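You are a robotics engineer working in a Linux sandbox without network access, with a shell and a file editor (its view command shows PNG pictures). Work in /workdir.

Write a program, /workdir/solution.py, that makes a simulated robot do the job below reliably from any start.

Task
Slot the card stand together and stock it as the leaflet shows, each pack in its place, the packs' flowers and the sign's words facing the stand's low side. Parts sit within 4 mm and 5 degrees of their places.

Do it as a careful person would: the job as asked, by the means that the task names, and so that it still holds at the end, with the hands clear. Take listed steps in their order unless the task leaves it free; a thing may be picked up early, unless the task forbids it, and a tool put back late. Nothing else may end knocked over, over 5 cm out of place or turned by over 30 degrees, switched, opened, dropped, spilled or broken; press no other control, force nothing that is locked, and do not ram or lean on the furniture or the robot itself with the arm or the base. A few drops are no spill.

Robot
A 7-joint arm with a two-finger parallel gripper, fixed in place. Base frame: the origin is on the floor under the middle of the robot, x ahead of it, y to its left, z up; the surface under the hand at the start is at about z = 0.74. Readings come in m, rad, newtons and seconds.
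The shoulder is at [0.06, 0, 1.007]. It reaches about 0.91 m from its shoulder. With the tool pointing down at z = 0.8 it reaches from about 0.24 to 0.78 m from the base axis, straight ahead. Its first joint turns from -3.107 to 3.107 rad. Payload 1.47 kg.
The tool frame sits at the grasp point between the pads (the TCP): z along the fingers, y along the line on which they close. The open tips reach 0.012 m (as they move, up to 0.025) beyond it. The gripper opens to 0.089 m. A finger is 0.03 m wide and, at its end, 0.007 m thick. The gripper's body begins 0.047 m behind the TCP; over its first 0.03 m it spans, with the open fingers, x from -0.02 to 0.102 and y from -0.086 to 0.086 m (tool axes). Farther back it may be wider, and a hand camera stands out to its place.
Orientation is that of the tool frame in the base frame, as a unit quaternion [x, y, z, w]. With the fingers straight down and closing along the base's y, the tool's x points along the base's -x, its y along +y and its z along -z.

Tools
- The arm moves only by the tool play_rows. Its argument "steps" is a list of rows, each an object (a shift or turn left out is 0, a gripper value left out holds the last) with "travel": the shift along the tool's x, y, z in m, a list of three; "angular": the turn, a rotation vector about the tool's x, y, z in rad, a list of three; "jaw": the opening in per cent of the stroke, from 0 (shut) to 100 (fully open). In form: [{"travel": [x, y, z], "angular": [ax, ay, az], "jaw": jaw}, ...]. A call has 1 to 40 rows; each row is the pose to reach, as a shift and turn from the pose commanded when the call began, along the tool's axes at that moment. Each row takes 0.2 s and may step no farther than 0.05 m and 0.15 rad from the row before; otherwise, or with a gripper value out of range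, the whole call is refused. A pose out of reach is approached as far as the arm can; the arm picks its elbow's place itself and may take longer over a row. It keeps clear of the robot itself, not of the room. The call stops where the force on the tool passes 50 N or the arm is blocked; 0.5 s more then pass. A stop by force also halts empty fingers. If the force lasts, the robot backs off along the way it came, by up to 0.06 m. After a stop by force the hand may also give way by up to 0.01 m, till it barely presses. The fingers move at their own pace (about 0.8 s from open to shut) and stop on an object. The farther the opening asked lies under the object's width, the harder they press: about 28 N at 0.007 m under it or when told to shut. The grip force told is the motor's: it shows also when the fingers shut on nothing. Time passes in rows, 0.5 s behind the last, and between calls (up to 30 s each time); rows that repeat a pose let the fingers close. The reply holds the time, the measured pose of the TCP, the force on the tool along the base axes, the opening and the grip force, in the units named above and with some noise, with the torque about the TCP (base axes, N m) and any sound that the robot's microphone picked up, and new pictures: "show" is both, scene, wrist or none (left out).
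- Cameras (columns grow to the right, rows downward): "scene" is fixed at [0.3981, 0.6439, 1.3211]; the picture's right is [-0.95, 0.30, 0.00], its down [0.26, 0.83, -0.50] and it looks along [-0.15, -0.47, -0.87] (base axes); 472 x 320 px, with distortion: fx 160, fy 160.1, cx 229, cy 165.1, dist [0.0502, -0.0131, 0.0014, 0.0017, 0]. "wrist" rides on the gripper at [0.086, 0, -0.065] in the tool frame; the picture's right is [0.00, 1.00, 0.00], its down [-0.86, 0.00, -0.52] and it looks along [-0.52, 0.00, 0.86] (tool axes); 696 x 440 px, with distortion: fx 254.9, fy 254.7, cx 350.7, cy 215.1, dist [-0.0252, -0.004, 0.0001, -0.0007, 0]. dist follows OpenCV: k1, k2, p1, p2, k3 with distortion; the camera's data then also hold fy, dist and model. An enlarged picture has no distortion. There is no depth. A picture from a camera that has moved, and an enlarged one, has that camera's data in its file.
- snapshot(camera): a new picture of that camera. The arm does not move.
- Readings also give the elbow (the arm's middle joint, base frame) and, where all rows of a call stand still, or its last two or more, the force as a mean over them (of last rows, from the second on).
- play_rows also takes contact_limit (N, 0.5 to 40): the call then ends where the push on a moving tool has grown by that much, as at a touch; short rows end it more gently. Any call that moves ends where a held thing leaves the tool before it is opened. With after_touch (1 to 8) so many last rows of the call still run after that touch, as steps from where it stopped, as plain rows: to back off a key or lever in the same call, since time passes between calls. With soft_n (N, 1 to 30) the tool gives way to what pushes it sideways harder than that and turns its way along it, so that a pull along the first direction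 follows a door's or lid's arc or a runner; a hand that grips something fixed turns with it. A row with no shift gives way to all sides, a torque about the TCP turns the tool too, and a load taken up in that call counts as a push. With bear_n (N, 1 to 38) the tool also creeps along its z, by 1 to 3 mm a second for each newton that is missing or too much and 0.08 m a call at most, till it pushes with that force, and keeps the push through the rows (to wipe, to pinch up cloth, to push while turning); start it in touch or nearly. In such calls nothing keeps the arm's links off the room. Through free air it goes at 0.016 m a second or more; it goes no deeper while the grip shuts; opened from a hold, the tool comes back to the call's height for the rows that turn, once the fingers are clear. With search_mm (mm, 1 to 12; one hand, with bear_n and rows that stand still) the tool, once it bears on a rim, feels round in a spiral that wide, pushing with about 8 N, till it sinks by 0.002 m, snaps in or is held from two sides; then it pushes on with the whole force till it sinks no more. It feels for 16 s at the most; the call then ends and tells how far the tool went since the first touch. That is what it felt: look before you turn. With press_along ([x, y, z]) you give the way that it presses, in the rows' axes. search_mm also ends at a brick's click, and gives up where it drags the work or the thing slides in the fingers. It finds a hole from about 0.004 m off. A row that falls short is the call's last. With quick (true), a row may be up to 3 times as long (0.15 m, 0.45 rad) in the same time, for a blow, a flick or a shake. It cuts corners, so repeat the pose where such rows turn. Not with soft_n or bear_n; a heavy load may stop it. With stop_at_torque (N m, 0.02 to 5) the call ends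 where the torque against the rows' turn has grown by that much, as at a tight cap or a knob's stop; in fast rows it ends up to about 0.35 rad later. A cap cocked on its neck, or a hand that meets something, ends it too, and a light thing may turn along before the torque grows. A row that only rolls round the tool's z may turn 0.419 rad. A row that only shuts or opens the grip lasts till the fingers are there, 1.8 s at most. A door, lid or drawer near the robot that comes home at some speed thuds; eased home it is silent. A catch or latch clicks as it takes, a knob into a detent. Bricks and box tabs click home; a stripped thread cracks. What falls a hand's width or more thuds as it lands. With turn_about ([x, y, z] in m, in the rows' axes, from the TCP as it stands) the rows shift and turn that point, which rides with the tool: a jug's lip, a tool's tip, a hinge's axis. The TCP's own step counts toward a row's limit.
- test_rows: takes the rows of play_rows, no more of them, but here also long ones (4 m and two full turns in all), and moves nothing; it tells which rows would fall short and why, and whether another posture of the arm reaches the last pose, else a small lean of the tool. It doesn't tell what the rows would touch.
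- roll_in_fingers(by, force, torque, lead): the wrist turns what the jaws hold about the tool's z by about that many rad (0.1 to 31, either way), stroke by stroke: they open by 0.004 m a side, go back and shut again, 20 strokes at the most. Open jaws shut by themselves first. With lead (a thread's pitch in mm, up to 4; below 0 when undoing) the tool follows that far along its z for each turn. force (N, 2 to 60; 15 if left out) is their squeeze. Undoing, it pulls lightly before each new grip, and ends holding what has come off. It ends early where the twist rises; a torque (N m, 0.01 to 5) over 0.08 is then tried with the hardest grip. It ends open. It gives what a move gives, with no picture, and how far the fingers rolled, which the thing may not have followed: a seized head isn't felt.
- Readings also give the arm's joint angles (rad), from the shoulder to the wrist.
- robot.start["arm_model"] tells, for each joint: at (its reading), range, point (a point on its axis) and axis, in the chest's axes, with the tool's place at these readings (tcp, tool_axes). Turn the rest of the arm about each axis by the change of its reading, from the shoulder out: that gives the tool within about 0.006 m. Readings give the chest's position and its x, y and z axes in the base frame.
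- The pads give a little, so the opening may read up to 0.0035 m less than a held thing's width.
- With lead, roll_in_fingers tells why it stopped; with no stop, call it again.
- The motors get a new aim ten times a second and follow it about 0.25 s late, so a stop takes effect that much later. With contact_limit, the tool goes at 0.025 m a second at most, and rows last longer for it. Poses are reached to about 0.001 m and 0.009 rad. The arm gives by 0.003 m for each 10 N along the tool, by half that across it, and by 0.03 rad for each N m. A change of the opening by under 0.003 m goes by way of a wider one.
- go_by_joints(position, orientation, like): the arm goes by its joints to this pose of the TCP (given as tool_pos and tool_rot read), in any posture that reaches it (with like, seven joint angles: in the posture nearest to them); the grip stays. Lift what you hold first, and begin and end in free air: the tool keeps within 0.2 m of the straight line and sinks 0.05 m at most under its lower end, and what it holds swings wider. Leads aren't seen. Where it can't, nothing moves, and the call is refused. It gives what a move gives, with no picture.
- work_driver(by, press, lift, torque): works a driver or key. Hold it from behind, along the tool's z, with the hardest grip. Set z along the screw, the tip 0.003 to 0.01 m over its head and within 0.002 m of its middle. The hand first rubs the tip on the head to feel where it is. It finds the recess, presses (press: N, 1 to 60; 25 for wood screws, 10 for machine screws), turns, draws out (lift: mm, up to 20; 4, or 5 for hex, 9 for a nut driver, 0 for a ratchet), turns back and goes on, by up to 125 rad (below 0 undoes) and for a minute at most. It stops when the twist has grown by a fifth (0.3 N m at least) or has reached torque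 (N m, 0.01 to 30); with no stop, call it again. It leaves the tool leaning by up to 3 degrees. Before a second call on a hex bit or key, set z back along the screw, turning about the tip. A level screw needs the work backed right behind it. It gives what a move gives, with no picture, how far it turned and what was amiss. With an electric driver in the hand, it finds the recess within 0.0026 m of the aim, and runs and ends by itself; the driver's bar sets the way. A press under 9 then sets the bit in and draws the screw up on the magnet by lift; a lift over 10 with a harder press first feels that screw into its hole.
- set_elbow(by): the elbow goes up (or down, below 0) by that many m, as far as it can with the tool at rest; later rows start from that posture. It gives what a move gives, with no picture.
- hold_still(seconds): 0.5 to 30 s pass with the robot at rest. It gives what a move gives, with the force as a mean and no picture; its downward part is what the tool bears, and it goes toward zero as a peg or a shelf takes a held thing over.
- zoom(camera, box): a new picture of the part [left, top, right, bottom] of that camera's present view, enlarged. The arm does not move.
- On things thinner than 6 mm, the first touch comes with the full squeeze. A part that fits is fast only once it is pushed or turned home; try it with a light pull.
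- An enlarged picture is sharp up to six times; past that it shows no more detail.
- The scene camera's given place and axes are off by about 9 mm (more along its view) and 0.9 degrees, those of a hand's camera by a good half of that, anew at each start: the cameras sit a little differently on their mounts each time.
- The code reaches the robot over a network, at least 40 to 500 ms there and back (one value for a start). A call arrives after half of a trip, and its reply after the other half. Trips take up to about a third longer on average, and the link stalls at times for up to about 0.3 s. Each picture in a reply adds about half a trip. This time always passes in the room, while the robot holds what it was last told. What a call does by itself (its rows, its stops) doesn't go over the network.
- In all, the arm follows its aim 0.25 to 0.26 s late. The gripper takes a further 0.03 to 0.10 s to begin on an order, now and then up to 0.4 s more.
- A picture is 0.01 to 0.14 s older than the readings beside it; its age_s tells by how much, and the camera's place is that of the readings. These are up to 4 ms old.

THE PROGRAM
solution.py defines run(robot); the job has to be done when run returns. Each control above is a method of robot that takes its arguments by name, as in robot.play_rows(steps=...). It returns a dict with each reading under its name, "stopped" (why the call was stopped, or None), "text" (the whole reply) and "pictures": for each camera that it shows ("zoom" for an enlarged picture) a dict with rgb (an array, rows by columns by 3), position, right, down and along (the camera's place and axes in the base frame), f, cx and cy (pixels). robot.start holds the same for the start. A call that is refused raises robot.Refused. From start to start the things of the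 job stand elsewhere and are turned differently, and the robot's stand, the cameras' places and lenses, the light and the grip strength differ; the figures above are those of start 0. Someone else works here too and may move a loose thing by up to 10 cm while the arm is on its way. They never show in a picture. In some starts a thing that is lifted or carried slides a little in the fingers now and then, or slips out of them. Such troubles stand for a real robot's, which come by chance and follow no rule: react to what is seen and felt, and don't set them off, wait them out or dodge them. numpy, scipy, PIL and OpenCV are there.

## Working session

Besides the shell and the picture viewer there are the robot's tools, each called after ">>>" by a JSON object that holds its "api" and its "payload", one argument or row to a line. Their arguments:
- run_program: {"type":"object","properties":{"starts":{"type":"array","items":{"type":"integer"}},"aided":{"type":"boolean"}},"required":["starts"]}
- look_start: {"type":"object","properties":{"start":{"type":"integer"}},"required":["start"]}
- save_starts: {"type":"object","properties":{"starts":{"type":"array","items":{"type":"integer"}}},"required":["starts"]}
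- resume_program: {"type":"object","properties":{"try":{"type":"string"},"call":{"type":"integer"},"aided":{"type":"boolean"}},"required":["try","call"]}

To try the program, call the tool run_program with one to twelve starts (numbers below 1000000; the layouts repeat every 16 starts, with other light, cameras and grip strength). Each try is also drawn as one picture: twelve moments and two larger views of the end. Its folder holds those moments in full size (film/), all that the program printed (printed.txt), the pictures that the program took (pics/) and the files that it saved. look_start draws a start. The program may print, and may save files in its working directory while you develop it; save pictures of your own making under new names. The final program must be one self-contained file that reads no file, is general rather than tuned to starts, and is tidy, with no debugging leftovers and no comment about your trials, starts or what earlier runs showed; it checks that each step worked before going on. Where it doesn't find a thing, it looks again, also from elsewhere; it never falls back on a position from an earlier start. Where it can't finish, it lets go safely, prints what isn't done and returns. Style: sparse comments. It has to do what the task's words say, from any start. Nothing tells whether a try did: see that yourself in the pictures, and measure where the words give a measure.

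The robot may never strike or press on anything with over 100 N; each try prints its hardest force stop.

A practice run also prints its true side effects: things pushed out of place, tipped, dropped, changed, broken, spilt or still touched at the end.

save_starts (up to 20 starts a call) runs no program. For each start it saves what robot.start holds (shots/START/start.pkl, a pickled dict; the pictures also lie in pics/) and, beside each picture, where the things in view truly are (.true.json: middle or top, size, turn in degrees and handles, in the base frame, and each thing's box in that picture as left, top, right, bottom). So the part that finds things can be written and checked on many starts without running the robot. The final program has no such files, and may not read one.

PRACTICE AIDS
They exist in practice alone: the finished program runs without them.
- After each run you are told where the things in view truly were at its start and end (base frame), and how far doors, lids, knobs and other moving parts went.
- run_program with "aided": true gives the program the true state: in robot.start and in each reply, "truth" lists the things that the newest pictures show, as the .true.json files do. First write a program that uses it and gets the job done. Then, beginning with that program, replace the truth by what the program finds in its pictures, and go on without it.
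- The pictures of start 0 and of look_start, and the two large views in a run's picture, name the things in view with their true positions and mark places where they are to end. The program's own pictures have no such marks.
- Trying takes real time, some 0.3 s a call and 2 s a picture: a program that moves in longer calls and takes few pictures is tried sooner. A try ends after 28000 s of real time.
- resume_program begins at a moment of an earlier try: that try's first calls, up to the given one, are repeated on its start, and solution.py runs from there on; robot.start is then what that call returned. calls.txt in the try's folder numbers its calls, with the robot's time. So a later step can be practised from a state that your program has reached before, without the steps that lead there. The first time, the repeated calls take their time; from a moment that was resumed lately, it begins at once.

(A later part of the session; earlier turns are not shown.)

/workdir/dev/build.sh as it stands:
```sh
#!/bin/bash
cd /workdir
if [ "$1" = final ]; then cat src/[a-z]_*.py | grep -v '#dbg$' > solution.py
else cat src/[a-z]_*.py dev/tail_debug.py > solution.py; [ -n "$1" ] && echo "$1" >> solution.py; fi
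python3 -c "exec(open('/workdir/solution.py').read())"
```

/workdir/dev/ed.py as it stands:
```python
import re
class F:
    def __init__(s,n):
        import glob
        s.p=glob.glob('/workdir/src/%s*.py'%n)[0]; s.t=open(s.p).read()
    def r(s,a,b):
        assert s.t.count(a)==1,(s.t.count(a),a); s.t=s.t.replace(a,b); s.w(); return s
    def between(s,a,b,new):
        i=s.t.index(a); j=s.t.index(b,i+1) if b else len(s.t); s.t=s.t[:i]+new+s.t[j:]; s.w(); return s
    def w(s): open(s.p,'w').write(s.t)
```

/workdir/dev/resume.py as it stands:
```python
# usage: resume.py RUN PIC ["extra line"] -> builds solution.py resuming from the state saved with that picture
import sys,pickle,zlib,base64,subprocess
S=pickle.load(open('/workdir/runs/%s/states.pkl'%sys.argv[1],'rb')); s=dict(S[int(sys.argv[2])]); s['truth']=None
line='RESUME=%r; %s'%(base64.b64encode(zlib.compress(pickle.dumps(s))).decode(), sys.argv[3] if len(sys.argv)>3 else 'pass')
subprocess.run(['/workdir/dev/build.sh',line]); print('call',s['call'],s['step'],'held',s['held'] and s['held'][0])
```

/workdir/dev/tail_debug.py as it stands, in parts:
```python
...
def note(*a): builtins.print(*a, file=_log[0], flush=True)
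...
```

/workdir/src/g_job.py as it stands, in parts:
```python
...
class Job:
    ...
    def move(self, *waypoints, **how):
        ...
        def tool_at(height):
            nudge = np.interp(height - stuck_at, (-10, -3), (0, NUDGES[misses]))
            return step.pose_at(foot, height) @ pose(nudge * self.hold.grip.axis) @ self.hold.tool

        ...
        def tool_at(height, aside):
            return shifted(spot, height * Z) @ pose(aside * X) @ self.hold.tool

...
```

```bash
cd /workdir && cat > /tmp/e3.py <<'E'
exec(open('/workdir/dev/ed.py').read())
F('g').r('''            free = self.move(tool_at(stop + 3, x + play), pace=1.2, limit=2, rest=1)
            note('  feel', free, play,''','''            self.move(tool_at(stop + 3, x + play), pace=1.2, limit=2, rest=1)
            in_slot = bool(self.arm.reply['stopped'])
            note('  feel', in_slot, play,''').r('''            if not free:
''','''            if in_slot:
''')
E
python3 /tmp/e3.py; grep -h -A1 "  feel False" runs/03[2-9]*/log.txt runs/04[0-2]*/log.txt | head; for r in $(grep -l "  feel False" runs/03[2-9]*/log.txt runs/04[0-2]*/log.txt); do d=$(dirname $r); grep "'set_down', 'lower_into_rack'\]" $d/replies.txt | grep -o "lower_into_rack'\] [0-9]*\|'stopped.*" | cut -c1-60 | paste - - | head -6; done; python3 dev/resume.py 042_start252 144 "UNTIL='front divider'"
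```

```text
  feel False 13.85428746175918 [ 0.93 -0.99 25.87] [-0.28  0.2  -0.  ]
  set [-0.38  0.02 25.47] [ 0.29 -0.23  0.08] [0.2, -0.2, -0.4]
--
  feel False 11.567958402920556 [-1.87  2.56 24.31] [ 0.03 -0.05 -0.08]
  set [-2.08  0.65 24.01] [ 0.03 -0.05 -0.08] [0.1, -0.3, -0.2]
--
  feel False 13.572289970268775 [-2.04 -0.02 23.6 ] [-0.32  0.49  0.05]
  set [-3.41  0.4  24.54] [ 0.11 -0.21 -0.04] [0.2, 0.0, 0.1]
--
  feel False 13.252210571658656 [ 0.69  0.71 24.46] [-0.09  0.02  0.02]
lower_into_rack'] 3	'stopped': None} []
lower_into_rack'] 13	'stopped': "stopped in row 3: the force on the tool changed 
lower_into_rack'] 3	'stopped': None} []
lower_into_rack'] 3	'stopped': None} []
lower_into_rack'] 13	'stopped': None} []
lower_into_rack'] 7	'stopped': None} []
lower_into_rack'] 3	'stopped': None} []
lower_into_rack'] 14	'stopped': None} []
lower_into_rack'] 8	'stopped': None} []
lower_into_rack'] 3	'stopped': None} []
lower_into_rack'] 14	'stopped': None} []
lower_into_rack'] 8	'stopped': None} []
lower_into_rack'] 3	'stopped': None} []
lower_into_rack'] 16	'stopped': None} []
lower_into_rack'] 8	'stopped': None} []
lower_into_rack'] 3	'stopped': None} []
lower_into_rack'] 16	'stopped': None} []
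lower_into_rack'] 8	'stopped': None} []
lower_into_rack'] 3	'stopped': None} []
lower_into_rack'] 14	'stopped': "stopped in row 8: the force on the tool changed 
lower_into_rack'] 5	'stopped': None} []
call 430 low panel held None
```

>>> {"api": "resume_program", "payload": {
  "try": "042_start252",
  "call": 429,
  "aided": true
}}

```text
start 252: the program ran to its end; ended at 1165 s after 72 calls; force stops 0; side effects: none; picture: runs/045_start252/film.png
truly, at the start (base frame, m): stepped side middle [0.641, 0.172, 0.819], turned 45.0 degrees; stepped side middle [0.674, 0.139, 0.819], turned -135.0 degrees; low panel middle [0.297, 0.438, 0.782], turned -45.0 degrees; tall panel middle [0.323, 0.465, 0.797], turned -45.0 degrees; tall panel middle [0.349, 0.491, 0.797], turned -45.0 degrees; tall panel middle [0.375, 0.517, 0.797], turned -45.0 degrees; stand shelf middle [0.26, 0.401, 0.761], turned -44.0 degrees; divider middle [0.499, 0.033, 0.782], turned 45.0 degrees; stand shelf middle [0.227, 0.368, 0.761], turned -47.0 degrees; divider middle [0.531, 0.001, 0.782], turned 45.0 degrees; stand shelf middle [0.194, 0.336, 0.761], turned -44.0 degrees; divider middle [0.563, -0.031, 0.782], turned 45.0 degrees; pink card pack middle [0.791, 0.018, 0.804], turned -45.0 degrees; green card pack middle [0.763, 0.124, 0.804], turned -45.0 degrees; yellow card pack middle [0.752, -0.021, 0.804], turned -45.0 degrees; blue card pack middle [0.83, 0.057, 0.804], turned -45.0 degrees
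truly, at the end (base frame, m): stepped side middle [0.433, 0.299, 0.82], turned 43.0 degrees; stepped side middle [0.547, 0.175, 0.82], turned 42.0 degrees; low panel middle [0.461, 0.211, 0.801], turned -47.0 degrees; tall panel middle [0.48, 0.229, 0.816], turned -47.0 degrees; tall panel middle [0.499, 0.246, 0.846], turned -47.0 degrees; tall panel middle [0.519, 0.263, 0.876], turned -47.0 degrees; stand shelf middle [0.509, 0.255, 0.859], turned -48.0 degrees; divider middle [0.499, 0.033, 0.782], turned 45.0 degrees; stand shelf middle [0.49, 0.237, 0.829], turned -47.0 degrees; divider middle [0.531, 0.001, 0.782], turned 45.0 degrees; stand shelf middle [0.471, 0.22, 0.799], turned -48.0 degrees; divider middle [0.563, -0.031, 0.782], turned 45.0 degrees; pink card pack middle [0.791, 0.018, 0.804], turned -45.0 degrees; green card pack middle [0.763, 0.124, 0.804], turned -45.0 degrees; yellow card pack middle [0.752, -0.021, 0.804], turned -45.0 degrees; blue card pack middle [0.83, 0.057, 0.804], turned -45.0 degrees
Stopped: until.
Not done: front divider, middle divider, back divider, pink pack, green pack, yellow pack, blue pack, purple pack, orange pack, sign.
real 200 cpu 41
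```

```bash
cd /workdir && cut -c1-170 runs/045_start252/log.txt | grep -v "^  foot\|^hues\|elbow\|^review" | head -50; python3 dev/resume.py 042_start244 144 "UNTIL='back divider'"
```

```text
low panel 994.8 call 1
  board 0.95 [ 0.15 -0.16  0.13] [ 0.  0. -0.]
  whole 0.82 [ 0.28 -0.19 -0.69] [0.   0.   0.02]
  stray 0.92 [-81.46  25.    19.03] [ 1.    0.   -0.01]
  seen 0.9 [-73.89  23.    -1.94] [-126.29   -3.31 -125.35]
  seen 0.93 [-73.41  23.34  -2.29] [-126.39   -3.16 -125.47]
  seen 0.92 [-72.92  23.6   -2.24] [-126.46   -2.82 -125.54]
orient low panel [0.927, 0.923, 0.61, 0.61]
  scoop [  0.   -15.71   6.73] [-40.  -0.   0.]
  hold False 4 29 [  -0.   -104.41   72.2 ] [-110.4   110.4    29.58] lean 50
  gap 10.4 4 [-1.4, 0.3, 2.7] [-0.01 -0.57  0.34] [ 0.67 -0.22  0.82]
  spot [ 13.45 280.01   1.3 ] [  0.     0.   179.88]
  down -0.4 -3 [0.5, 0.6, 1.0] stop
  set [-0.66  0.9   0.33] [0.4  0.05 0.04] [0.5, 0.6, 1.0]
  seen 0.82 [ 52.77 279.65 -19.72] [ -0.19   0.16 179.86]
  seen 0.83 [ 52.6  279.69 -19.68] [  0.11  -0.07 179.77]
  seen 0.86 [ 52.7  279.59 -19.64] [ -0.12  -0.12 179.76]
orient low panel [0.864, 0.859, 0.542, 0.543]
  hold True 4.0 18.0 [-0.    0.   75.05] [127.28 127.28   0.  ] lean 0
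  gap 4.0 4.0 [0.0, 0.6, 0.5] [ 0.03 -0.49  1.17] [-0.06 -0.02 -0.2 ]
  watch 2 1.0
  held 0.92 [ 0.06 -0.31  0.01] [-0.02  0.   -0.04]
  down 26.7 28 [0.9, 0.0, 0.0] None
  watch 2 1.0
  held 0.93 [ 0.04 -0.    0.03] [-0.01  0.    0.02]
  down 9.7 10 [0.3, 0.1, -0.6] None
  seen 0.94 [ 0.13 -0.02 -0.05] [ 0.06 -0.02  0.04]
!! Stopped: until. call 71 pic 18
Traceback (most recent call last):
  File "solution.py", line 2203, in run
    stage()
    ~~~~~^^
  File "solution.py", line 2184, in work
    self.complete(step)
    ~~~~~~~~~~~~~^^^^^^
  File "solution.py", line 2261, in _new_complete
    if step.name == UNTIL: raise Setback('until')
                           ^^^^^^^^^^^^^^^^^^^^^^
<run_path>.Setback: until

!! Not done: front divider, middle divider, back divider, pink pack, green pack, yellow pack, blue pack, purple pack, orange pack, sign. call 72 pic 18
call 444 middle divider held None
```

>>> {"api": "resume_program", "payload": {
  "try": "042_start244",
  "call": 443,
  "aided": true
}}

```text
start 244: the program ran to its end; ended at 1071 s after 104 calls; force stops 0; side effects: none; picture: runs/046_start244/film.png
truly, at the start (base frame, m): stepped side middle [0.606, 0.207, 0.819], turned 45.0 degrees; stepped side middle [0.639, 0.175, 0.819], turned -135.0 degrees; low panel middle [0.262, 0.474, 0.782], turned -45.0 degrees; tall panel middle [0.288, 0.5, 0.797], turned -45.0 degrees; tall panel middle [0.314, 0.526, 0.797], turned -45.0 degrees; tall panel middle [0.34, 0.552, 0.797], turned -45.0 degrees; stand shelf middle [0.224, 0.436, 0.761], turned -44.0 degrees; divider middle [0.464, 0.068, 0.782], turned 45.0 degrees; stand shelf middle [0.192, 0.404, 0.761], turned -47.0 degrees; divider middle [0.496, 0.036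, 0.782], turned 45.0 degrees; stand shelf middle [0.159, 0.371, 0.761], turned -44.0 degrees; divider middle [0.528, 0.004, 0.782], turned 45.0 degrees; pink card pack middle [0.756, 0.053, 0.804], turned -45.0 degrees; green card pack middle [0.728, 0.159, 0.804], turned -45.0 degrees; yellow card pack middle [0.717, 0.014, 0.804], turned -45.0 degrees; blue card pack middle [0.795, 0.092, 0.804], turned -45.0 degrees
truly, at the end (base frame, m): stepped side middle [0.388, 0.323, 0.82], turned 45.0 degrees; stepped side middle [0.508, 0.205, 0.82], turned 45.0 degrees; low panel middle [0.421, 0.236, 0.801], turned -45.0 degrees; tall panel middle [0.439, 0.255, 0.816], turned -45.0 degrees; tall panel middle [0.457, 0.274, 0.846], turned -45.0 degrees; tall panel middle [0.475, 0.292, 0.876], turned -45.0 degrees; stand shelf middle [0.467, 0.283, 0.859], turned -45.0 degrees; divider middle [0.431, 0.245, 0.824], turned 45.0 degrees; stand shelf middle [0.448, 0.263, 0.829], turned -45.0 degrees; divider middle [0.448, 0.263, 0.854], turned 45.0 degrees; stand shelf middle [0.43, 0.245, 0.799], turned -45.0 degrees; divider middle [0.528, 0.004, 0.782], turned 45.0 degrees; pink card pack middle [0.756, 0.053, 0.804], turned -45.0 degrees; green card pack middle [0.728, 0.159, 0.804], turned -45.0 degrees; yellow card pack middle [0.717, 0.014, 0.804], turned -45.0 degrees; blue card pack middle [0.795, 0.092, 0.804], turned -45.0 degrees
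Stopped: until.
Not done: back divider, pink pack, green pack, yellow pack, blue pack, purple pack, orange pack, sign.
real 258 cpu 54
```

```bash
cd /workdir; cut -c1-150 runs/046_start244/log.txt | grep  "hold\|spot\|!!\| set" | head -30; dev/build.sh "DROPS={'side':.15,'shelf':.08,'tall panel':.25,'low panel':.3,'divider':.12,'pack':.12,'sign':.25}; CAP=3600"
```

```text
  hold False 6 18 [-16.31   0.    32.  ] [-0. 90. -0.] lean 0
  spot [ -80.06 -181.3     8.  ] [ 0.27 90.   -0.27]
  set [0.29 0.07 1.01] [ 0.05 -0.19 -0.11] [-1.1, 0.2, 4.4]
  hold False 6 18 [-17.68   0.    38.69] [  0. 135.   0.] lean 45
  spot [ -51.07 -181.47   -1.5 ] [ 0.    0.   -0.34]
  set [-0.17 -0.15 -3.43] [ 0.04 -0.01 -0.06] [0.4, -0.1, -0.3]
  hold True 6.0 20.0 [-11.     0.    68.93] [179.56   0.    12.56] lean 8
!! Stopped: until. call 103 pic 26
!! Not done: back divider, pink pack, green pack, yellow pack, blue pack, purple pack, orange pack, sign. call 104 pic 26
```

>>> {"api": "run_program", "payload": {
  "starts": [432,435,436,437,438,442,443,444,447,446],
  "aided": true
}}

```text
start 432: the program ran to its end; ended at 1437 s after 674 calls; force stops 0; side effects: none; picture: runs/047_start432/film.png
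truly, at the start (base frame, m): stepped side middle [0.571, 0.313, 0.819], turned 45.0 degrees; stepped side middle [0.603, 0.281, 0.819], turned -135.0 degrees; low panel middle [0.226, 0.58, 0.782], turned -45.0 degrees; tall panel middle [0.252, 0.606, 0.797], turned -45.0 degrees; tall panel middle [0.279, 0.632, 0.797], turned -45.0 degrees; tall panel middle [0.305, 0.658, 0.797], turned -45.0 degrees; stand shelf middle [0.189, 0.542, 0.761], turned -44.0 degrees; divider middle [0.429, 0.174, 0.782], turned 45.0 degrees; stand shelf middle [0.156, 0.51, 0.761], turned -47.0 degrees; divider middle [0.46, 0.142, 0.782], turned 45.0 degrees; stand shelf middle [0.124, 0.477, 0.761], turned -44.0 degrees; divider middle [0.492, 0.11, 0.782], turned 45.0 degrees; pink card pack middle [0.721, 0.159, 0.804], turned -45.0 degrees; green card pack middle [0.692, 0.265, 0.804], turned -45.0 degrees; yellow card pack middle [0.682, 0.12, 0.804], turned -45.0 degrees; blue card pack middle [0.759, 0.198, 0.804], turned -45.0 degrees
truly, at the end (base frame, m): stepped side middle [0.356, 0.433, 0.82], turned 45.0 degrees; stepped side middle [0.474, 0.313, 0.82], turned 45.0 degrees; low panel middle [0.387, 0.345, 0.801], turned -45.0 degrees; tall panel middle [0.405, 0.364, 0.816], turned -45.0 degrees; tall panel middle [0.424, 0.382, 0.846], turned -45.0 degrees; tall panel middle [0.442, 0.401, 0.876], turned -45.0 degrees; stand shelf middle [0.434, 0.391, 0.859], turned -45.0 degrees; stand shelf middle [0.415, 0.373, 0.829], turned -45.0 degrees; stand shelf middle [0.397, 0.355, 0.799], turned -45.0 degrees; divider middle [0.434, 0.391, 0.885], turned 45.0 degrees; pink card pack middle [0.369, 0.383, 0.856], turned -45.0 degrees; green card pack middle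 [0.426, 0.325, 0.856], turned -45.0 degrees; yellow card pack middle [0.387, 0.401, 0.886], turned -46.0 degrees; blue card pack middle [0.446, 0.343, 0.886], turned -44.0 degrees; purple card pack middle [0.405, 0.418, 0.916], turned -45.0 degrees; orange card pack middle [0.464, 0.362, 0.916], turned -45.0 degrees
front divider: the arm did not get there
The stand is built and stocked.
real 2222 cpu 209

start 435: the program ran to its end; ended at 1061 s after 557 calls; force stops 0; side effects: none; picture: runs/047_start435/film.png
truly, at the start (base frame, m): stepped side middle [0.535, 0.349, 0.819], turned 45.0 degrees; stepped side middle [0.568, 0.316, 0.819], turned -135.0 degrees; low panel middle [0.191, 0.615, 0.782], turned -45.0 degrees; tall panel middle [0.217, 0.641, 0.797], turned -45.0 degrees; tall panel middle [0.243, 0.668, 0.797], turned -45.0 degrees; tall panel middle [0.269, 0.694, 0.797], turned -45.0 degrees; stand shelf middle [0.153, 0.578, 0.761], turned -44.0 degrees; divider middle [0.393, 0.209, 0.782], turned 45.0 degrees; stand shelf middle [0.121, 0.545, 0.761], turned -47.0 degrees; divider middle [0.425, 0.177, 0.782], turned 45.0 degrees; stand shelf middle [0.088, 0.513, 0.761], turned -44.0 degrees; divider middle [0.457, 0.146, 0.782], turned 45.0 degrees; pink card pack middle [0.685, 0.194, 0.804], turned -45.0 degrees; green card pack middle [0.657, 0.301, 0.804], turned -45.0 degrees; yellow card pack middle [0.646, 0.156, 0.804], turned -45.0 degrees; blue card pack middle [0.724, 0.233, 0.804], turned -45.0 degrees
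truly, at the end (base frame, m): stepped side middle [0.32, 0.468, 0.82], turned 45.0 degrees; stepped side middle [0.439, 0.35, 0.82], turned 45.0 degrees; low panel middle [0.352, 0.381, 0.801], turned -45.0 degrees; tall panel middle [0.37, 0.4, 0.816], turned -45.0 degrees; tall panel middle [0.389, 0.418, 0.846], turned -45.0 degrees; tall panel middle [0.407, 0.437, 0.876], turned -45.0 degrees; stand shelf middle [0.398, 0.427, 0.859], turned -45.0 degrees; stand shelf middle [0.38, 0.409, 0.829], turned -45.0 degrees; divider middle [0.379, 0.409, 0.854], turned 45.0 degrees; stand shelf middle [0.361, 0.391, 0.799], turned -45.0 degrees; divider middle [0.398, 0.427, 0.884], turned 45.0 degrees; pink card pack middle [0.331, 0.418, 0.856], turned -45.0 degrees; green card pack middle [0.39, 0.361, 0.856], turned -45.0 degrees; yellow card pack middle [0.349, 0.438, 0.886], turned -45.0 degrees; blue card pack middle [0.408, 0.379, 0.886], turned -45.0 degrees; purple card pack middle [0.369, 0.455, 0.916], turned -45.0 degrees
The stand is built and stocked.
real 1663 cpu 125

start 436: the program ran to its end; ended at 2116 s after 984 calls; force stops 0; side effects: none; picture: runs/047_start436/film.png
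truly, at the start (base frame, m): stepped side middle [0.606, 0.207, 0.819], turned 45.0 degrees; stepped side middle [0.639, 0.175, 0.819], turned -135.0 degrees; low panel middle [0.262, 0.474, 0.782], turned -45.0 degrees; tall panel middle [0.288, 0.5, 0.797], turned -45.0 degrees; tall panel middle [0.314, 0.526, 0.797], turned -45.0 degrees; tall panel middle [0.34, 0.552, 0.797], turned -45.0 degrees; stand shelf middle [0.224, 0.436, 0.761], turned -44.0 degrees; divider middle [0.464, 0.068, 0.782], turned 45.0 degrees; stand shelf middle [0.192, 0.404, 0.761], turned -47.0 degrees; divider middle [0.496, 0.036, 0.782], turned 45.0 degrees; stand shelf middle [0.159, 0.371, 0.761], turned -44.0 degrees; divider middle [0.528, 0.004, 0.782], turned 45.0 degrees; pink card pack middle [0.756, 0.053, 0.804], turned -45.0 degrees; green card pack middle [0.728, 0.159, 0.804], turned -45.0 degrees; yellow card pack middle [0.717, 0.014, 0.804], turned -45.0 degrees; blue card pack middle [0.795, 0.092, 0.804], turned -45.0 degrees
truly, at the end (base frame, m): stepped side middle [0.391, 0.326, 0.82], turned 45.0 degrees; stepped side middle [0.509, 0.207, 0.82], turned 45.0 degrees; low panel middle [0.422, 0.239, 0.802], turned -45.0 degrees; tall panel middle [0.44, 0.257, 0.817], turned -45.0 degrees; tall panel middle [0.459, 0.275, 0.847], turned -45.0 degrees; tall panel middle [0.479, 0.295, 0.877], turned -45.0 degrees; stand shelf middle [0.469, 0.285, 0.859], turned -45.0 degrees; stand shelf middle [0.45, 0.266, 0.83], turned -45.0 degrees; divider middle [0.451, 0.265, 0.855], turned 45.0 degrees; divider middle [0.469, 0.285, 0.884], turned 44.0 degrees; pink card pack middle [0.397, 0.271, 0.857], turned -45.0 degrees; green card pack middle [0.455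, 0.213, 0.857], turned -45.0 degrees; yellow card pack middle [0.419, 0.291, 0.887], turned -45.0 degrees; blue card pack middle [0.474, 0.228, 0.887], turned -45.0 degrees; purple card pack middle [0.449, 0.324, 0.937], turned -45.0 degrees; orange card pack middle [0.689, 0.12, 0.804], turned -45.0 degrees
back shelf: it has slid in the fingers
back tall panel: it has slid in the fingers
purple pack: something is in the way
purple pack: something is in the way
purple pack: something is in the way
purple pack: something is in the way
purple pack: something is in the way
purple pack: something is in the way
purple pack: something is in the way
purple pack: something is in the way
purple pack: it has slid in the fingers
purple pack: the stand is not where it was
Stopped: the purple pack could not be put in its place.
Not done: purple pack, orange pack, sign.
real 3384 cpu 817

start 437: the program ran to its end; ended at 1652 s after 757 calls; force stops 0; side effects: none; picture: runs/047_start437/film.png
truly, at the start (base frame, m): stepped side middle [0.571, 0.243, 0.819], turned 45.0 degrees; stepped side middle [0.603, 0.21, 0.819], turned -135.0 degrees; low panel middle [0.226, 0.509, 0.782], turned -45.0 degrees; tall panel middle [0.252, 0.535, 0.797], turned -45.0 degrees; tall panel middle [0.279, 0.561, 0.797], turned -45.0 degrees; tall panel middle [0.305, 0.588, 0.797], turned -45.0 degrees; stand shelf middle [0.189, 0.472, 0.761], turned -44.0 degrees; divider middle [0.429, 0.103, 0.782], turned 45.0 degrees; stand shelf middle [0.156, 0.439, 0.761], turned -47.0 degrees; divider middle [0.46, 0.071, 0.782], turned 45.0 degrees; stand shelf middle [0.124, 0.407, 0.761], turned -44.0 degrees; divider middle [0.492, 0.04, 0.782], turned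 45.0 degrees; pink card pack middle [0.721, 0.088, 0.804], turned -45.0 degrees; green card pack middle [0.692, 0.194, 0.804], turned -45.0 degrees; yellow card pack middle [0.682, 0.049, 0.804], turned -45.0 degrees; blue card pack middle [0.759, 0.127, 0.804], turned -45.0 degrees
truly, at the end (base frame, m): stepped side middle [0.354, 0.361, 0.82], turned 45.0 degrees; stepped side middle [0.474, 0.242, 0.82], turned 45.0 degrees; low panel middle [0.387, 0.273, 0.801], turned -45.0 degrees; tall panel middle [0.405, 0.292, 0.816], turned -45.0 degrees; tall panel middle [0.423, 0.311, 0.846], turned -45.0 degrees; tall panel middle [0.442, 0.329, 0.876], turned -45.0 degrees; divider middle [0.432, 0.32, 0.884], turned 45.0 degrees; pink card pack middle [0.367, 0.312, 0.856], turned -45.0 degrees; green card pack middle [0.426, 0.255, 0.856], turned -45.0 degrees; yellow card pack middle [0.386, 0.33, 0.886], turned -45.0 degrees; blue card pack middle [0.443, 0.272, 0.886], turned -45.0 degrees; purple card pack middle [0.403, 0.349, 0.916], turned -45.0 degrees; orange card pack middle [0.462, 0.29, 0.916], turned -45.0 degrees; stand sign middle [0.366, 0.252, 0.776], turned -44.0 degrees; card stand work board middle [0.412, 0.298, 0.755], turned -45.0 degrees; stand foot middle [0.408, 0.295, 0.758], turned -45.0 degrees
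blue pack: the fingers did not close on it as planned
The stand is built and stocked.
real 2406 cpu 228

start 438: the program ran to its end; ended at 1129 s after 561 calls; force stops 0; side effects: none; picture: runs/047_start438/film.png
truly, at the start (base frame, m): stepped side middle [0.571, 0.384, 0.819], turned 45.0 degrees; stepped side middle [0.603, 0.351, 0.819], turned -135.0 degrees; low panel middle [0.226, 0.651, 0.782], turned -45.0 degrees; tall panel middle [0.252, 0.677, 0.797], turned -45.0 degrees; tall panel middle [0.279, 0.703, 0.797], turned -45.0 degrees; tall panel middle [0.305, 0.729, 0.797], turned -45.0 degrees; stand shelf middle [0.189, 0.613, 0.761], turned -44.0 degrees; divider middle [0.429, 0.245, 0.782], turned 45.0 degrees; stand shelf middle [0.156, 0.581, 0.761], turned -47.0 degrees; divider middle [0.46, 0.213, 0.782], turned 45.0 degrees; stand shelf middle [0.124, 0.548, 0.761], turned -44.0 degrees; divider middle [0.492, 0.181, 0.782], turned 45.0 degrees; pink card pack middle [0.721, 0.23, 0.804], turned -45.0 degrees; green card pack middle [0.692, 0.336, 0.804], turned -45.0 degrees; yellow card pack middle [0.682, 0.191, 0.804], turned -45.0 degrees; blue card pack middle [0.759, 0.269, 0.804], turned -45.0 degrees
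truly, at the end (base frame, m): stepped side middle [0.356, 0.504, 0.82], turned 45.0 degrees; stepped side middle [0.473, 0.384, 0.82], turned 45.0 degrees; low panel middle [0.387, 0.416, 0.801], turned -46.0 degrees; tall panel middle [0.405, 0.434, 0.816], turned -46.0 degrees; tall panel middle [0.424, 0.453, 0.846], turned -45.0 degrees; tall panel middle [0.442, 0.471, 0.876], turned -46.0 degrees; stand shelf middle [0.434, 0.462, 0.859], turned -45.0 degrees; stand shelf middle [0.415, 0.443, 0.829], turned -46.0 degrees; stand shelf middle [0.397, 0.425, 0.799], turned -46.0 degrees; pink card pack middle [0.369, 0.455, 0.856], turned -46.0 degrees; green card pack middle [0.425, 0.396, 0.856], turned -46.0 degrees; yellow card pack middle [0.387, 0.473, 0.886], turned -46.0 degrees; blue card pack middle [0.445, 0.415, 0.886], turned -45.0 degrees; purple card pack middle [0.405, 0.49, 0.916], turned -45.0 degrees; orange card pack middle [0.462, 0.433, 0.916], turned -46.0 degrees; stand sign middle [0.366, 0.395, 0.776], turned -45.0 degrees
front divider: it has slid in the fingers
front divider: it has slid in the fingers
The stand is built and stocked.
real 1751 cpu 98

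start 442: the program ran to its end; ended at 2766 s after 1122 calls; force stops 0; side effects: none; picture: runs/047_start442/film.png
truly, at the start (base frame, m): stepped side middle [0.525, -0.232, 0.819], turned 0.0 degrees; stepped side middle [0.525, -0.278, 0.819], turned -180.0 degrees; low panel middle [0.47, 0.2, 0.782], turned -90.0 degrees; tall panel middle [0.507, 0.2, 0.797], turned -90.0 degrees; tall panel middle [0.544, 0.2, 0.797], turned -90.0 degrees; tall panel middle [0.581, 0.2, 0.797], turned -90.0 degrees; stand shelf middle [0.417, 0.2, 0.761], turned -89.0 degrees; divider middle [0.326, -0.23, 0.782], turned 0.0 degrees; stand shelf middle [0.371, 0.2, 0.761], turned -92.0 degrees; divider middle [0.326, -0.275, 0.782], turned 0.0 degrees; stand shelf middle [0.325, 0.2, 0.761], turned -89.0 degrees; divider middle [0.326, -0.32, 0.782], turned 0.0 degrees; pink card pack middle [0.522, -0.447, 0.804], turned -90.0 degrees; green card pack middle [0.577, -0.352, 0.804], turned -90.0 degrees; yellow card pack middle [0.467, -0.447, 0.804], turned -90.0 degrees; blue card pack middle [0.577, -0.447, 0.804], turned -90.0 degrees
truly, at the end (base frame, m): stepped side middle [0.458, 0.004, 0.82], turned 0.0 degrees; stepped side middle [0.458, -0.164, 0.82], turned 0.0 degrees; low panel middle [0.419, -0.08, 0.801], turned -90.0 degrees; tall panel middle [0.445, -0.08, 0.816], turned -90.0 degrees; tall panel middle [0.471, -0.08, 0.846], turned -90.0 degrees; tall panel middle [0.497, -0.08, 0.876], turned -90.0 degrees; stand shelf middle [0.484, -0.08, 0.859], turned -90.0 degrees; stand shelf middle [0.458, -0.08, 0.829], turned -90.0 degrees; stand shelf middle [0.432, -0.08, 0.799], turned -90.0 degrees; divider middle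 [0.484, -0.08, 0.884], turned 0.0 degrees; pink card pack middle [0.434, -0.04, 0.856], turned -90.0 degrees; green card pack middle [0.433, -0.121, 0.856], turned -89.0 degrees; yellow card pack middle [0.459, -0.039, 0.886], turned -90.0 degrees; blue card pack middle [0.458, -0.122, 0.886], turned -90.0 degrees; purple card pack middle [0.485, -0.04, 0.916], turned -90.0 degrees; orange card pack middle [0.484, -0.123, 0.916], turned -90.0 degrees
orange pack: it has slid in the fingers
sign: the fingers did not close on it as planned
sign: the fingers did not close on it as planned
sign: the fingers did not close on it as planned
sign: the fingers did not close on it as planned
The stand is built and stocked.
real 3588 cpu 417

start 443: the program ran to its end; ended at 1208 s after 553 calls; force stops 0; side effects: none; picture: runs/047_start443/film.png
truly, at the start (base frame, m): stepped side middle [0.525, -0.182, 0.819], turned 0.0 degrees; stepped side middle [0.525, -0.228, 0.819], turned -180.0 degrees; low panel middle [0.47, 0.25, 0.782], turned -90.0 degrees; tall panel middle [0.507, 0.25, 0.797], turned -90.0 degrees; tall panel middle [0.544, 0.25, 0.797], turned -90.0 degrees; tall panel middle [0.581, 0.25, 0.797], turned -90.0 degrees; stand shelf middle [0.417, 0.25, 0.761], turned -89.0 degrees; divider middle [0.326, -0.18, 0.782], turned 0.0 degrees; stand shelf middle [0.371, 0.25, 0.761], turned -92.0 degrees; divider middle [0.326, -0.225, 0.782], turned 0.0 degrees; stand shelf middle [0.325, 0.25, 0.761], turned -89.0 degrees; divider middle [0.326, -0.27, 0.782], turned 0.0 degrees; pink card pack middle [0.522, -0.397, 0.804], turned -90.0 degrees; green card pack middle [0.577, -0.302, 0.804], turned -90.0 degrees;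 yellow card pack middle [0.467, -0.397, 0.804], turned -90.0 degrees; blue card pack middle [0.577, -0.397, 0.804], turned -90.0 degrees
truly, at the end (base frame, m): stepped side middle [0.459, 0.055, 0.82], turned 0.0 degrees; stepped side middle [0.458, -0.113, 0.82], turned 0.0 degrees; low panel middle [0.42, -0.029, 0.801], turned -90.0 degrees; tall panel middle [0.446, -0.029, 0.816], turned -90.0 degrees; tall panel middle [0.472, -0.029, 0.846], turned -90.0 degrees; tall panel middle [0.498, -0.029, 0.876], turned -90.0 degrees; stand shelf middle [0.485, -0.03, 0.859], turned -90.0 degrees; stand shelf middle [0.459, -0.03, 0.829], turned -90.0 degrees; stand shelf middle [0.433, -0.029, 0.799], turned -90.0 degrees; divider middle [0.485, -0.029, 0.884], turned 0.0 degrees; pink card pack middle [0.435, 0.012, 0.856], turned -90.0 degrees; green card pack middle [0.434, -0.07, 0.856], turned -90.0 degrees; yellow card pack middle [0.459, 0.012, 0.886], turned -90.0 degrees; blue card pack middle [0.46, -0.072, 0.886], turned -90.0 degrees; purple card pack middle [0.484, 0.013, 0.916], turned -90.0 degrees; orange card pack middle [0.484, -0.072, 0.916], turned -90.0 degrees
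The stand is built and stocked.
real 1779 cpu 105

start 444: the program ran to its end; ended at 2894 s after 1173 calls; force stops 0; side effects: none; picture: runs/047_start444/film.png
truly, at the start (base frame, m): stepped side middle [0.641, 0.172, 0.819], turned 45.0 degrees; stepped side middle [0.674, 0.139, 0.819], turned -135.0 degrees; low panel middle [0.297, 0.438, 0.782], turned -45.0 degrees; tall panel middle [0.323, 0.465, 0.797], turned -45.0 degrees; tall panel middle [0.349, 0.491, 0.797], turned -45.0 degrees; tall panel middle [0.375, 0.517, 0.797], turned -45.0 degrees; stand shelf middle [0.26, 0.401, 0.761], turned -44.0 degrees; divider middle [0.499, 0.033, 0.782], turned 45.0 degrees; stand shelf middle [0.227, 0.368, 0.761], turned -47.0 degrees; divider middle [0.531, 0.001, 0.782], turned 45.0 degrees; stand shelf middle [0.194, 0.336, 0.761], turned -44.0 degrees; divider middle [0.563, -0.031, 0.782], turned 45.0 degrees; pink card pack middle [0.791, 0.018, 0.804], turned -45.0 degrees; green card pack middle [0.763, 0.124, 0.804], turned -45.0 degrees; yellow card pack middle [0.752, -0.021, 0.804], turned -45.0 degrees; blue card pack middle [0.83, 0.057, 0.804], turned -45.0 degrees
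truly, at the end (base frame, m): stepped side middle [0.426, 0.291, 0.82], turned 45.0 degrees; stepped side middle [0.545, 0.172, 0.82], turned 45.0 degrees; low panel middle [0.458, 0.204, 0.801], turned -45.0 degrees; tall panel middle [0.476, 0.222, 0.816], turned -45.0 degrees; tall panel middle [0.494, 0.241, 0.846], turned -45.0 degrees; tall panel middle [0.513, 0.259, 0.876], turned -45.0 degrees; divider middle [0.505, 0.25, 0.884], turned 45.0 degrees; pink card pack middle [0.437, 0.242, 0.856], turned -45.0 degrees; green card pack middle [0.497, 0.185, 0.856], turned -45.0 degrees; yellow card pack middle [0.456, 0.26, 0.886], turned -45.0 degrees; blue card pack middle [0.515, 0.204, 0.886], turned -45.0 degrees; purple card pack middle [0.476, 0.28, 0.916], turned -45.0 degrees; orange card pack middle [0.534, 0.221, 0.916], turned -45.0 degrees; stand sign middle [0.437, 0.183, 0.776], turned -45.0 degrees; card stand leaflet middle [0.746, 0.379, 0.873], turned -40.0 degrees; card stand work board middle [0.482, 0.228, 0.755], turned -45.0 degrees
left side: the fingers did not close on it as planned
left side: the fingers did not close on it as planned
middle shelf: it has slid in the fingers
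middle shelf: it has slid in the fingers
back shelf: it has slid in the fingers
back shelf: it has slid in the fingers
back divider: it has slid in the fingers
CAPPED
real 3600 cpu 471

start 447: the program ran to its end; ended at 1767 s after 868 calls; force stops 0; side effects: none; picture: runs/047_start447/film.png
truly, at the start (base frame, m): stepped side middle [0.535, 0.349, 0.819], turned 45.0 degrees; stepped side middle [0.568, 0.316, 0.819], turned -135.0 degrees; low panel middle [0.191, 0.615, 0.782], turned -45.0 degrees; tall panel middle [0.217, 0.641, 0.797], turned -45.0 degrees; tall panel middle [0.243, 0.668, 0.797], turned -45.0 degrees; tall panel middle [0.269, 0.694, 0.797], turned -45.0 degrees; stand shelf middle [0.153, 0.578, 0.761], turned -44.0 degrees; divider middle [0.393, 0.209, 0.782], turned 45.0 degrees; stand shelf middle [0.121, 0.545, 0.761], turned -47.0 degrees; divider middle [0.425, 0.177, 0.782], turned 45.0 degrees; stand shelf middle [0.088, 0.513, 0.761], turned -44.0 degrees; divider middle [0.457, 0.146, 0.782], turned 45.0 degrees; pink card pack middle [0.685, 0.194, 0.804], turned -45.0 degrees; green card pack middle [0.657, 0.301, 0.804], turned -45.0 degrees; yellow card pack middle [0.646, 0.156, 0.804], turned -45.0 degrees; blue card pack middle [0.724, 0.233, 0.804], turned -45.0 degrees
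truly, at the end (base frame, m): stepped side middle [0.321, 0.468, 0.82], turned 45.0 degrees; stepped side middle [0.439, 0.349, 0.82], turned 45.0 degrees; low panel middle [0.352, 0.381, 0.801], turned -45.0 degrees; tall panel middle [0.371, 0.399, 0.816], turned -45.0 degrees; tall panel middle [0.389, 0.418, 0.846], turned -45.0 degrees; tall panel middle [0.408, 0.436, 0.876], turned -45.0 degrees; divider middle [0.398, 0.427, 0.884], turned 45.0 degrees; pink card pack middle [0.333, 0.418, 0.856], turned -46.0 degrees; green card pack middle [0.391, 0.36, 0.856], turned -45.0 degrees; yellow card pack middle [0.352, 0.437, 0.886], turned -45.0 degrees; blue card pack middle [0.41, 0.379, 0.886], turned -44.0 degrees; purple card pack middle [0.368, 0.456, 0.916], turned -45.0 degrees; orange card pack middle [0.43, 0.396, 0.916], turned -46.0 degrees; stand sign middle [0.331, 0.36, 0.776], turned -45.0 degrees; card stand leaflet middle [0.676, 0.555, 0.873], turned -50.0 degrees; card stand work board middle [0.376, 0.404, 0.755], turned -45.0 degrees
left side: it has slid in the fingers
right side: it has slid in the fingers
front tall panel: it has slid in the fingers
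front divider: it has slid in the fingers
blue pack: it has slid in the fingers
sign: it has slid in the fingers
sign: it does not go into the rack
The stand is built and stocked.
real 2618 cpu 143

start 446: the program ran to its end; ended at 1440 s after 736 calls; force stops 0; side effects: none; picture: runs/047_start446/film.png
truly, at the start (base frame, m): stepped side middle [0.606, 0.207, 0.819], turned 45.0 degrees; stepped side middle [0.639, 0.175, 0.819], turned -135.0 degrees; low panel middle [0.262, 0.474, 0.782], turned -45.0 degrees; tall panel middle [0.288, 0.5, 0.797], turned -45.0 degrees; tall panel middle [0.314, 0.526, 0.797], turned -45.0 degrees; tall panel middle [0.34, 0.552, 0.797], turned -45.0 degrees; stand shelf middle [0.224, 0.436, 0.761], turned -44.0 degrees; divider middle [0.464, 0.068, 0.782], turned 45.0 degrees; stand shelf middle [0.192, 0.404, 0.761], turned -47.0 degrees; divider middle [0.496, 0.036, 0.782], turned 45.0 degrees; stand shelf middle [0.159, 0.371, 0.761], turned -44.0 degrees; divider middle [0.528, 0.004, 0.782], turned 45.0 degrees; pink card pack middle [0.756, 0.053, 0.804], turned -45.0 degrees; green card pack middle [0.728, 0.159, 0.804], turned -45.0 degrees; yellow card pack middle [0.717, 0.014, 0.804], turned -45.0 degrees; blue card pack middle [0.795, 0.092, 0.804], turned -45.0 degrees
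truly, at the end (base frame, m): stepped side middle [0.393, 0.328, 0.82], turned 45.0 degrees; stepped side middle [0.51, 0.208, 0.82], turned 45.0 degrees; low panel middle [0.424, 0.24, 0.801], turned -45.0 degrees; tall panel middle [0.442, 0.259, 0.816], turned -45.0 degrees; tall panel middle [0.461, 0.277, 0.846], turned -45.0 degrees; tall panel middle [0.479, 0.295, 0.876], turned -45.0 degrees; stand shelf middle [0.47, 0.286, 0.859], turned -45.0 degrees; divider middle [0.47, 0.287, 0.884], turned 45.0 degrees; pink card pack middle [0.406, 0.28, 0.856], turned -45.0 degrees; green card pack middle [0.462, 0.219, 0.856], turned -45.0 degrees; yellow card pack middle [0.424, 0.297, 0.886], turned -45.0 degrees; blue card pack middle [0.481, 0.24, 0.886], turned -45.0 degrees; purple card pack middle [0.439, 0.315, 0.916], turned -45.0 degrees; orange card pack middle [0.499, 0.259, 0.916], turned -45.0 degrees; stand sign middle [0.402, 0.219, 0.776], turned -45.0 degrees; card stand work board middle [0.447, 0.263, 0.755], turned -45.0 degrees
front divider: it has slid in the fingers
The stand is built and stocked.
real 2190 cpu 171
```

```bash
cd /workdir; awk '/^purple pack/{f=1} f' runs/047_start436/log.txt | grep -v "^hues\|elbow\|^review" | cut -c1-140 | head -120
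```

```text
purple pack 1663.5 call 761
  hold True 18.0 32.0 [  0.    5.  105.5] [ 127.28 -127.28    0.  ] lean 0
  look 0.81 [-0.54  0.12 -0.02] [0.02 0.03 0.23]
  gap 17.6 18.0 [0.4, -0.1, 0.2] [-0.18  0.63 -0.24] [-0.18 -0.25 -0.1 ]
INJECT 6 17
!! purple pack: it slipped out of the fingers call 771 pic 251
  foot 0.96 [ 0.   -0.21 -0.52] [ 0.    0.   -0.11]
  board 0.9 [ 0.11 -0.05  0.15] [ 0.    0.   -0.01]
  foot 0.95 [0.17 0.34 0.52] [0.   0.   0.09]
  stray 0.95 [  95.3  -184.26   26.62] [ 1. -0.  0.]
  stray 0.59 [  95.98 -185.12   29.65] [ 1.   -0.02 -0.07]
  stray 0.56 [  94.84 -185.57   27.3 ] [-0.99  0.1  -0.02]
  stray 0.54 [  96.27 -182.8    29.19] [-1.    0.03  0.07]
  seen 0.95 [  16.88 -225.96  -88.06] [127.02   0.51 127.41]
  seen 0.95 [  16.67 -226.02  -87.43] [127.23   0.51 127.19]
  seen 0.93 [  16.52 -226.04  -86.98] [-127.42   -0.36 -127.04]
orient pack [1.035, 1.196, 1.031, 0.896]
  hold False 74.25 86.25 [-13.79   0.12  58.36] [127.28   0.   127.28] lean 0
  gap 72.5 74.25 [0.7, 0.4, 1.1] [-0.04 -0.18 -0.35] [ 0.04  0.02 -0.23]
  spot [-119.6   167.39    7.5 ] [-0.11 90.    0.11]
  in hand 0.92 [ 0.44  0.07 -1.63] [ 0.14  0.69 -0.1 ]
  set [0.84 1.57 0.48] [ 0.05 -0.06 -0.08] [0.0, -0.1, 1.1]
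  seen 0.82 [-144.    126.89 -107.49] [ 0.15 89.93  0.24]
  seen 0.88 [-143.85  127.35 -107.01] [-0.22 89.65 -0.02]
  seen 0.88 [-143.76  127.39 -106.79] [-0.13 90.08 -0.07]
orient pack [1.187, 1.018, 0.883, 1.018]
  hold False 74.25 86.25 [-13.12   0.12  30.4 ] [-155.88    0.    -90.  ] lean 30
  gap 73.0 74.25 [0.8, -0.9, 2.7] [ 0.05  0.58 -1.51] [ 0.21 -0.15  0.37]
  spot [-67.1  167.52  -1.5 ] [  0.     0.   -89.86]
  in hand 0.62 [  3.03  -0.2  -14.89] [ 0.58 -9.9   0.17]
  set [-0.82 -0.94 65.76] [-0.08  0.25 -0.26] [0.2, -0.4, 0.7]
!! purple pack: something is in the way call 837 pic 266
  foot 0.89 [ 0.08 -1.    0.03] [ 0.    0.   -0.09]
  spot [-25.46 168.58  -1.5 ] [  0.     0.   -89.77]
  in hand 0.64 [  5.57   0.48 -20.34] [  0.14 -10.66   0.4 ]
  set [ 0.58  2.54 64.04] [ 0.34 -0.18  0.31] [0.1, 0.2, -0.6]
!! purple pack: something is in the way call 843 pic 268
  foot 0.89 [ 0.09  0.29 -0.01] [0.   0.   0.02]
  spot [ 16.51 168.46  -1.5 ] [  0.     0.   -89.79]
  in hand 0.69 [  5.82  -0.44 -20.36] [  0.01 -10.7   -0.05]
  set [ 0.29  1.46 63.74] [ 0.01  0.01 -0.24] [1.0, -1.3, 1.7]
!! purple pack: something is in the way call 849 pic 270
  foot 0.0 [-0.36  3.9  -0.22] [ 0.    0.   -0.01]
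  foot 0.92 [-2.57 -0.   -0.01] [ 0.    0.   -0.02]
  spot [ -49.55 -181.82   -1.5 ] [0.   0.   0.23]
  in hand 0.62 [0.46 0.4  9.46] [-0.52 -4.72  0.33]
  set [-0.15 -0.82 64.06] [ 0.17 -0.25  0.02] [0.7, 0.6, 1.2]
!! purple pack: something is in the way call 859 pic 273
  foot 0.86 [2.07 0.5  0.02] [0.   0.   0.14]
  spot [ -52.08 -168.19   -1.5 ] [ 0.   0.  45.1]
  in hand 0.62 [ 3.46  0.33 -6.59] [0.39 4.06 0.1 ]
  set [-0.54 -0.47 63.77] [-0.01 -0.08  0.18] [0.3, -0.7, 1.1]
!! purple pack: something is in the way call 866 pic 275
  foot 0.8 [0.29 0.5  0.02] [ 0.    0.   -0.14]
  spot [ -79.79 -210.94   -1.5 ] [0.   0.   0.24]
  in hand 0.56 [ 3.26 -0.6   6.73] [  0.   -13.18  -0.19]
  set [ 1.1   1.52 63.82] [ 0.07  0.24 -0.72] [-0.6, 0.4, 2.5]
!! purple pack: something is in the way call 873 pic 277
  foot 0.89 [-0.4   0.29  0.01] [0.   0.   0.15]
  spot [ -93.99 -169.04   -1.5 ] [0.   0.   0.09]
  in hand 0.55 [ 2.15  0.14 13.02] [ -0.19 -11.34   0.5 ]
  set [-0.05 -1.09 63.44] [-0.04  0.44 -0.12] [0.0, 1.2, 1.1]
!! purple pack: something is in the way call 880 pic 279
  foot 0.92 [ 0.21 -0.25  0.  ] [0.   0.   0.02]
  spot [-108.38  -70.77   -1.5 ] [0.   0.   0.06]
  in hand 0.62 [ 5.11  0.29 -0.1 ] [-0.14 -8.51 -0.16]
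  set [-0.88 -0.91 63.39] [0.02 0.63 0.39] [0.3, -0.2, 1.9]
!! purple pack: something is in the way call 887 pic 281
  foot 0.88 [ 0.02  0.16 -0.  ] [ 0.    0.   -0.04]
  spot [ 59.25 153.3   -1.5 ] [  0.    0.  -89.9]
  in hand 0.43 [ 1.48 -0.03 -6.19] [ -0.31 -12.6    0.37]
!! purple pack: it slipped out of the fingers call 893 pic 283
  foot 0.91 [ 0.49 -0.78 -0.16] [ 0.    0.   -0.17]
  board 0.88 [-0.38  0.07 -0.02] [0.   0.   0.01]
  foot 0.94 [-0.38  0.08  0.07] [0.   0.   0.16]
  stray 0.95 [ 60.66 213.23  23.94] [-0.94 -0.02 -0.34]
  stray 0.72 [ 59.89 212.61  26.43] [-0.92  0.02  0.39]
  stray 0.53 [ 58.29 211.15  30.81] [ 0.89 -0.01  0.46]
  seen 0.96 [ 33.98 221.24 -73.23] [ 83.42  83.58 -59.25]
  seen 0.88 [ 34.57 221.02 -72.06] [ 84.04  83.34 -58.69]
  seen 0.86 [ 34.67 220.9  -71.71] [ 84.23  82.99 -58.4 ]
orient pack [0.837, 0.978, 0.836, 1.046]
  hold False 74.25 86.25 [14.18  0.12 69.1 ] [178.46  -0.   -23.49] lean 55
  gap 73.1 74.25 [-0.1, -0.6, 0.8] [-0.31  0.15  0.82] [-0.22  0.22 -0.15]
  spot [ 58.5  280.09  -1.5 ] [  0.     0.   -89.89]
  in hand 0.91 [-1.92  0.02 -2.73] [ 0.19 -0.43  0.35]
  set [ 0.19  0.98 -2.42] [0.13 0.19 0.06] [-0.1, 0.5, 0.6]
  seen 0.74 [  32.6   234.28 -117.  ] [  0.09  -0.16 -89.13]
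  seen 0.77 [  33.96  235.33 -115.7 ] [  0.64  -0.1  -88.69]
  seen 0.74 [  33.94  235.68 -115.67] [  0.55   0.07 -89.27]
  seen 0.76 [  33.78  235.71 -115.54] [  0.36   0.19 -89.57]
orient pack [1.172, 0.793, 0.785, 0.785]
  hold True 18.0 32.0 [  0.    5.  105.5] [ 127.28 -127.28    0.  ] lean 0
  gap 17.6 18.0 [0.3, -0.6, 0.8] [-0.73 -0.05  0.42] [-0.04 -0.16 -0.  ]
  watch 7 0.14
!! purple pack: it has slid in the fingers call 950 pic 297
  foot 0.49 [-0.18 -0.13 -0.02] [ 0.    0.   -0.11]
  whole 0.57 [-0.27 -0.51  0.01] [ 0.    0.   -0.25]
  foot 0.73 [ 0.36 -1.43 -0.04] [0.   0.   0.92]
  spot [-37.11 155.94  -1.5 ] [ 0.    0.   89.18]
  in hand 0.84 [-0.12  5.35 -4.71] [ 1.85  0.03 -0.24]
  set [ 0.06  0.13 -1.77] [ 0.15 -0.03 -0.14] [-0.6, 0.7, 1.1]
  seen 0.97 [ -60.15  113.23 -118.17] [-0.24 -0.04 89.3 ]
  seen 0.83 [ -59.55  114.31 -115.59] [ 0.1   0.04 89.94]
  seen 0.83 [ -59.56  115.01 -115.83] [ 0.32 -0.11 88.89]
  seen 0.82 [ -59.54  114.97 -115.8 ] [ 0.43 -0.06 88.85]
orient pack [1.207, 0.843, 0.835, 0.835]
  hold True 18.0 32.0 [  0.    5.  105.5] [ 127.28 -127.28    0.  ] lean 0
  gap 17.5 18.0 [-0.4, -0.4, -0.1] [-0.34  0.3   0.04] [-0.14 -0.06 -0.43]
  held 0.77 [ 0.12  0.13 -0.11] [ 0.19 -0.02  0.02]
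  foot 0.51 [-0.44  1.4  -0.02] [ 0.    0.   -1.04]
  whole 0.57 [-0.57  0.92  0.04] [ 0.    0.   -1.11]
!! purple pack: the stand is not where it was call 980 pic 306
!! Stopped: the purple pack could not be put in its place. call 980 pic 306
Traceback (most recent call last):
  File "solution.py", line 2203, in run
    stage()
    ~~~~~^^
  File "solution.py", line 2184, in work
    self.complete(step)
```

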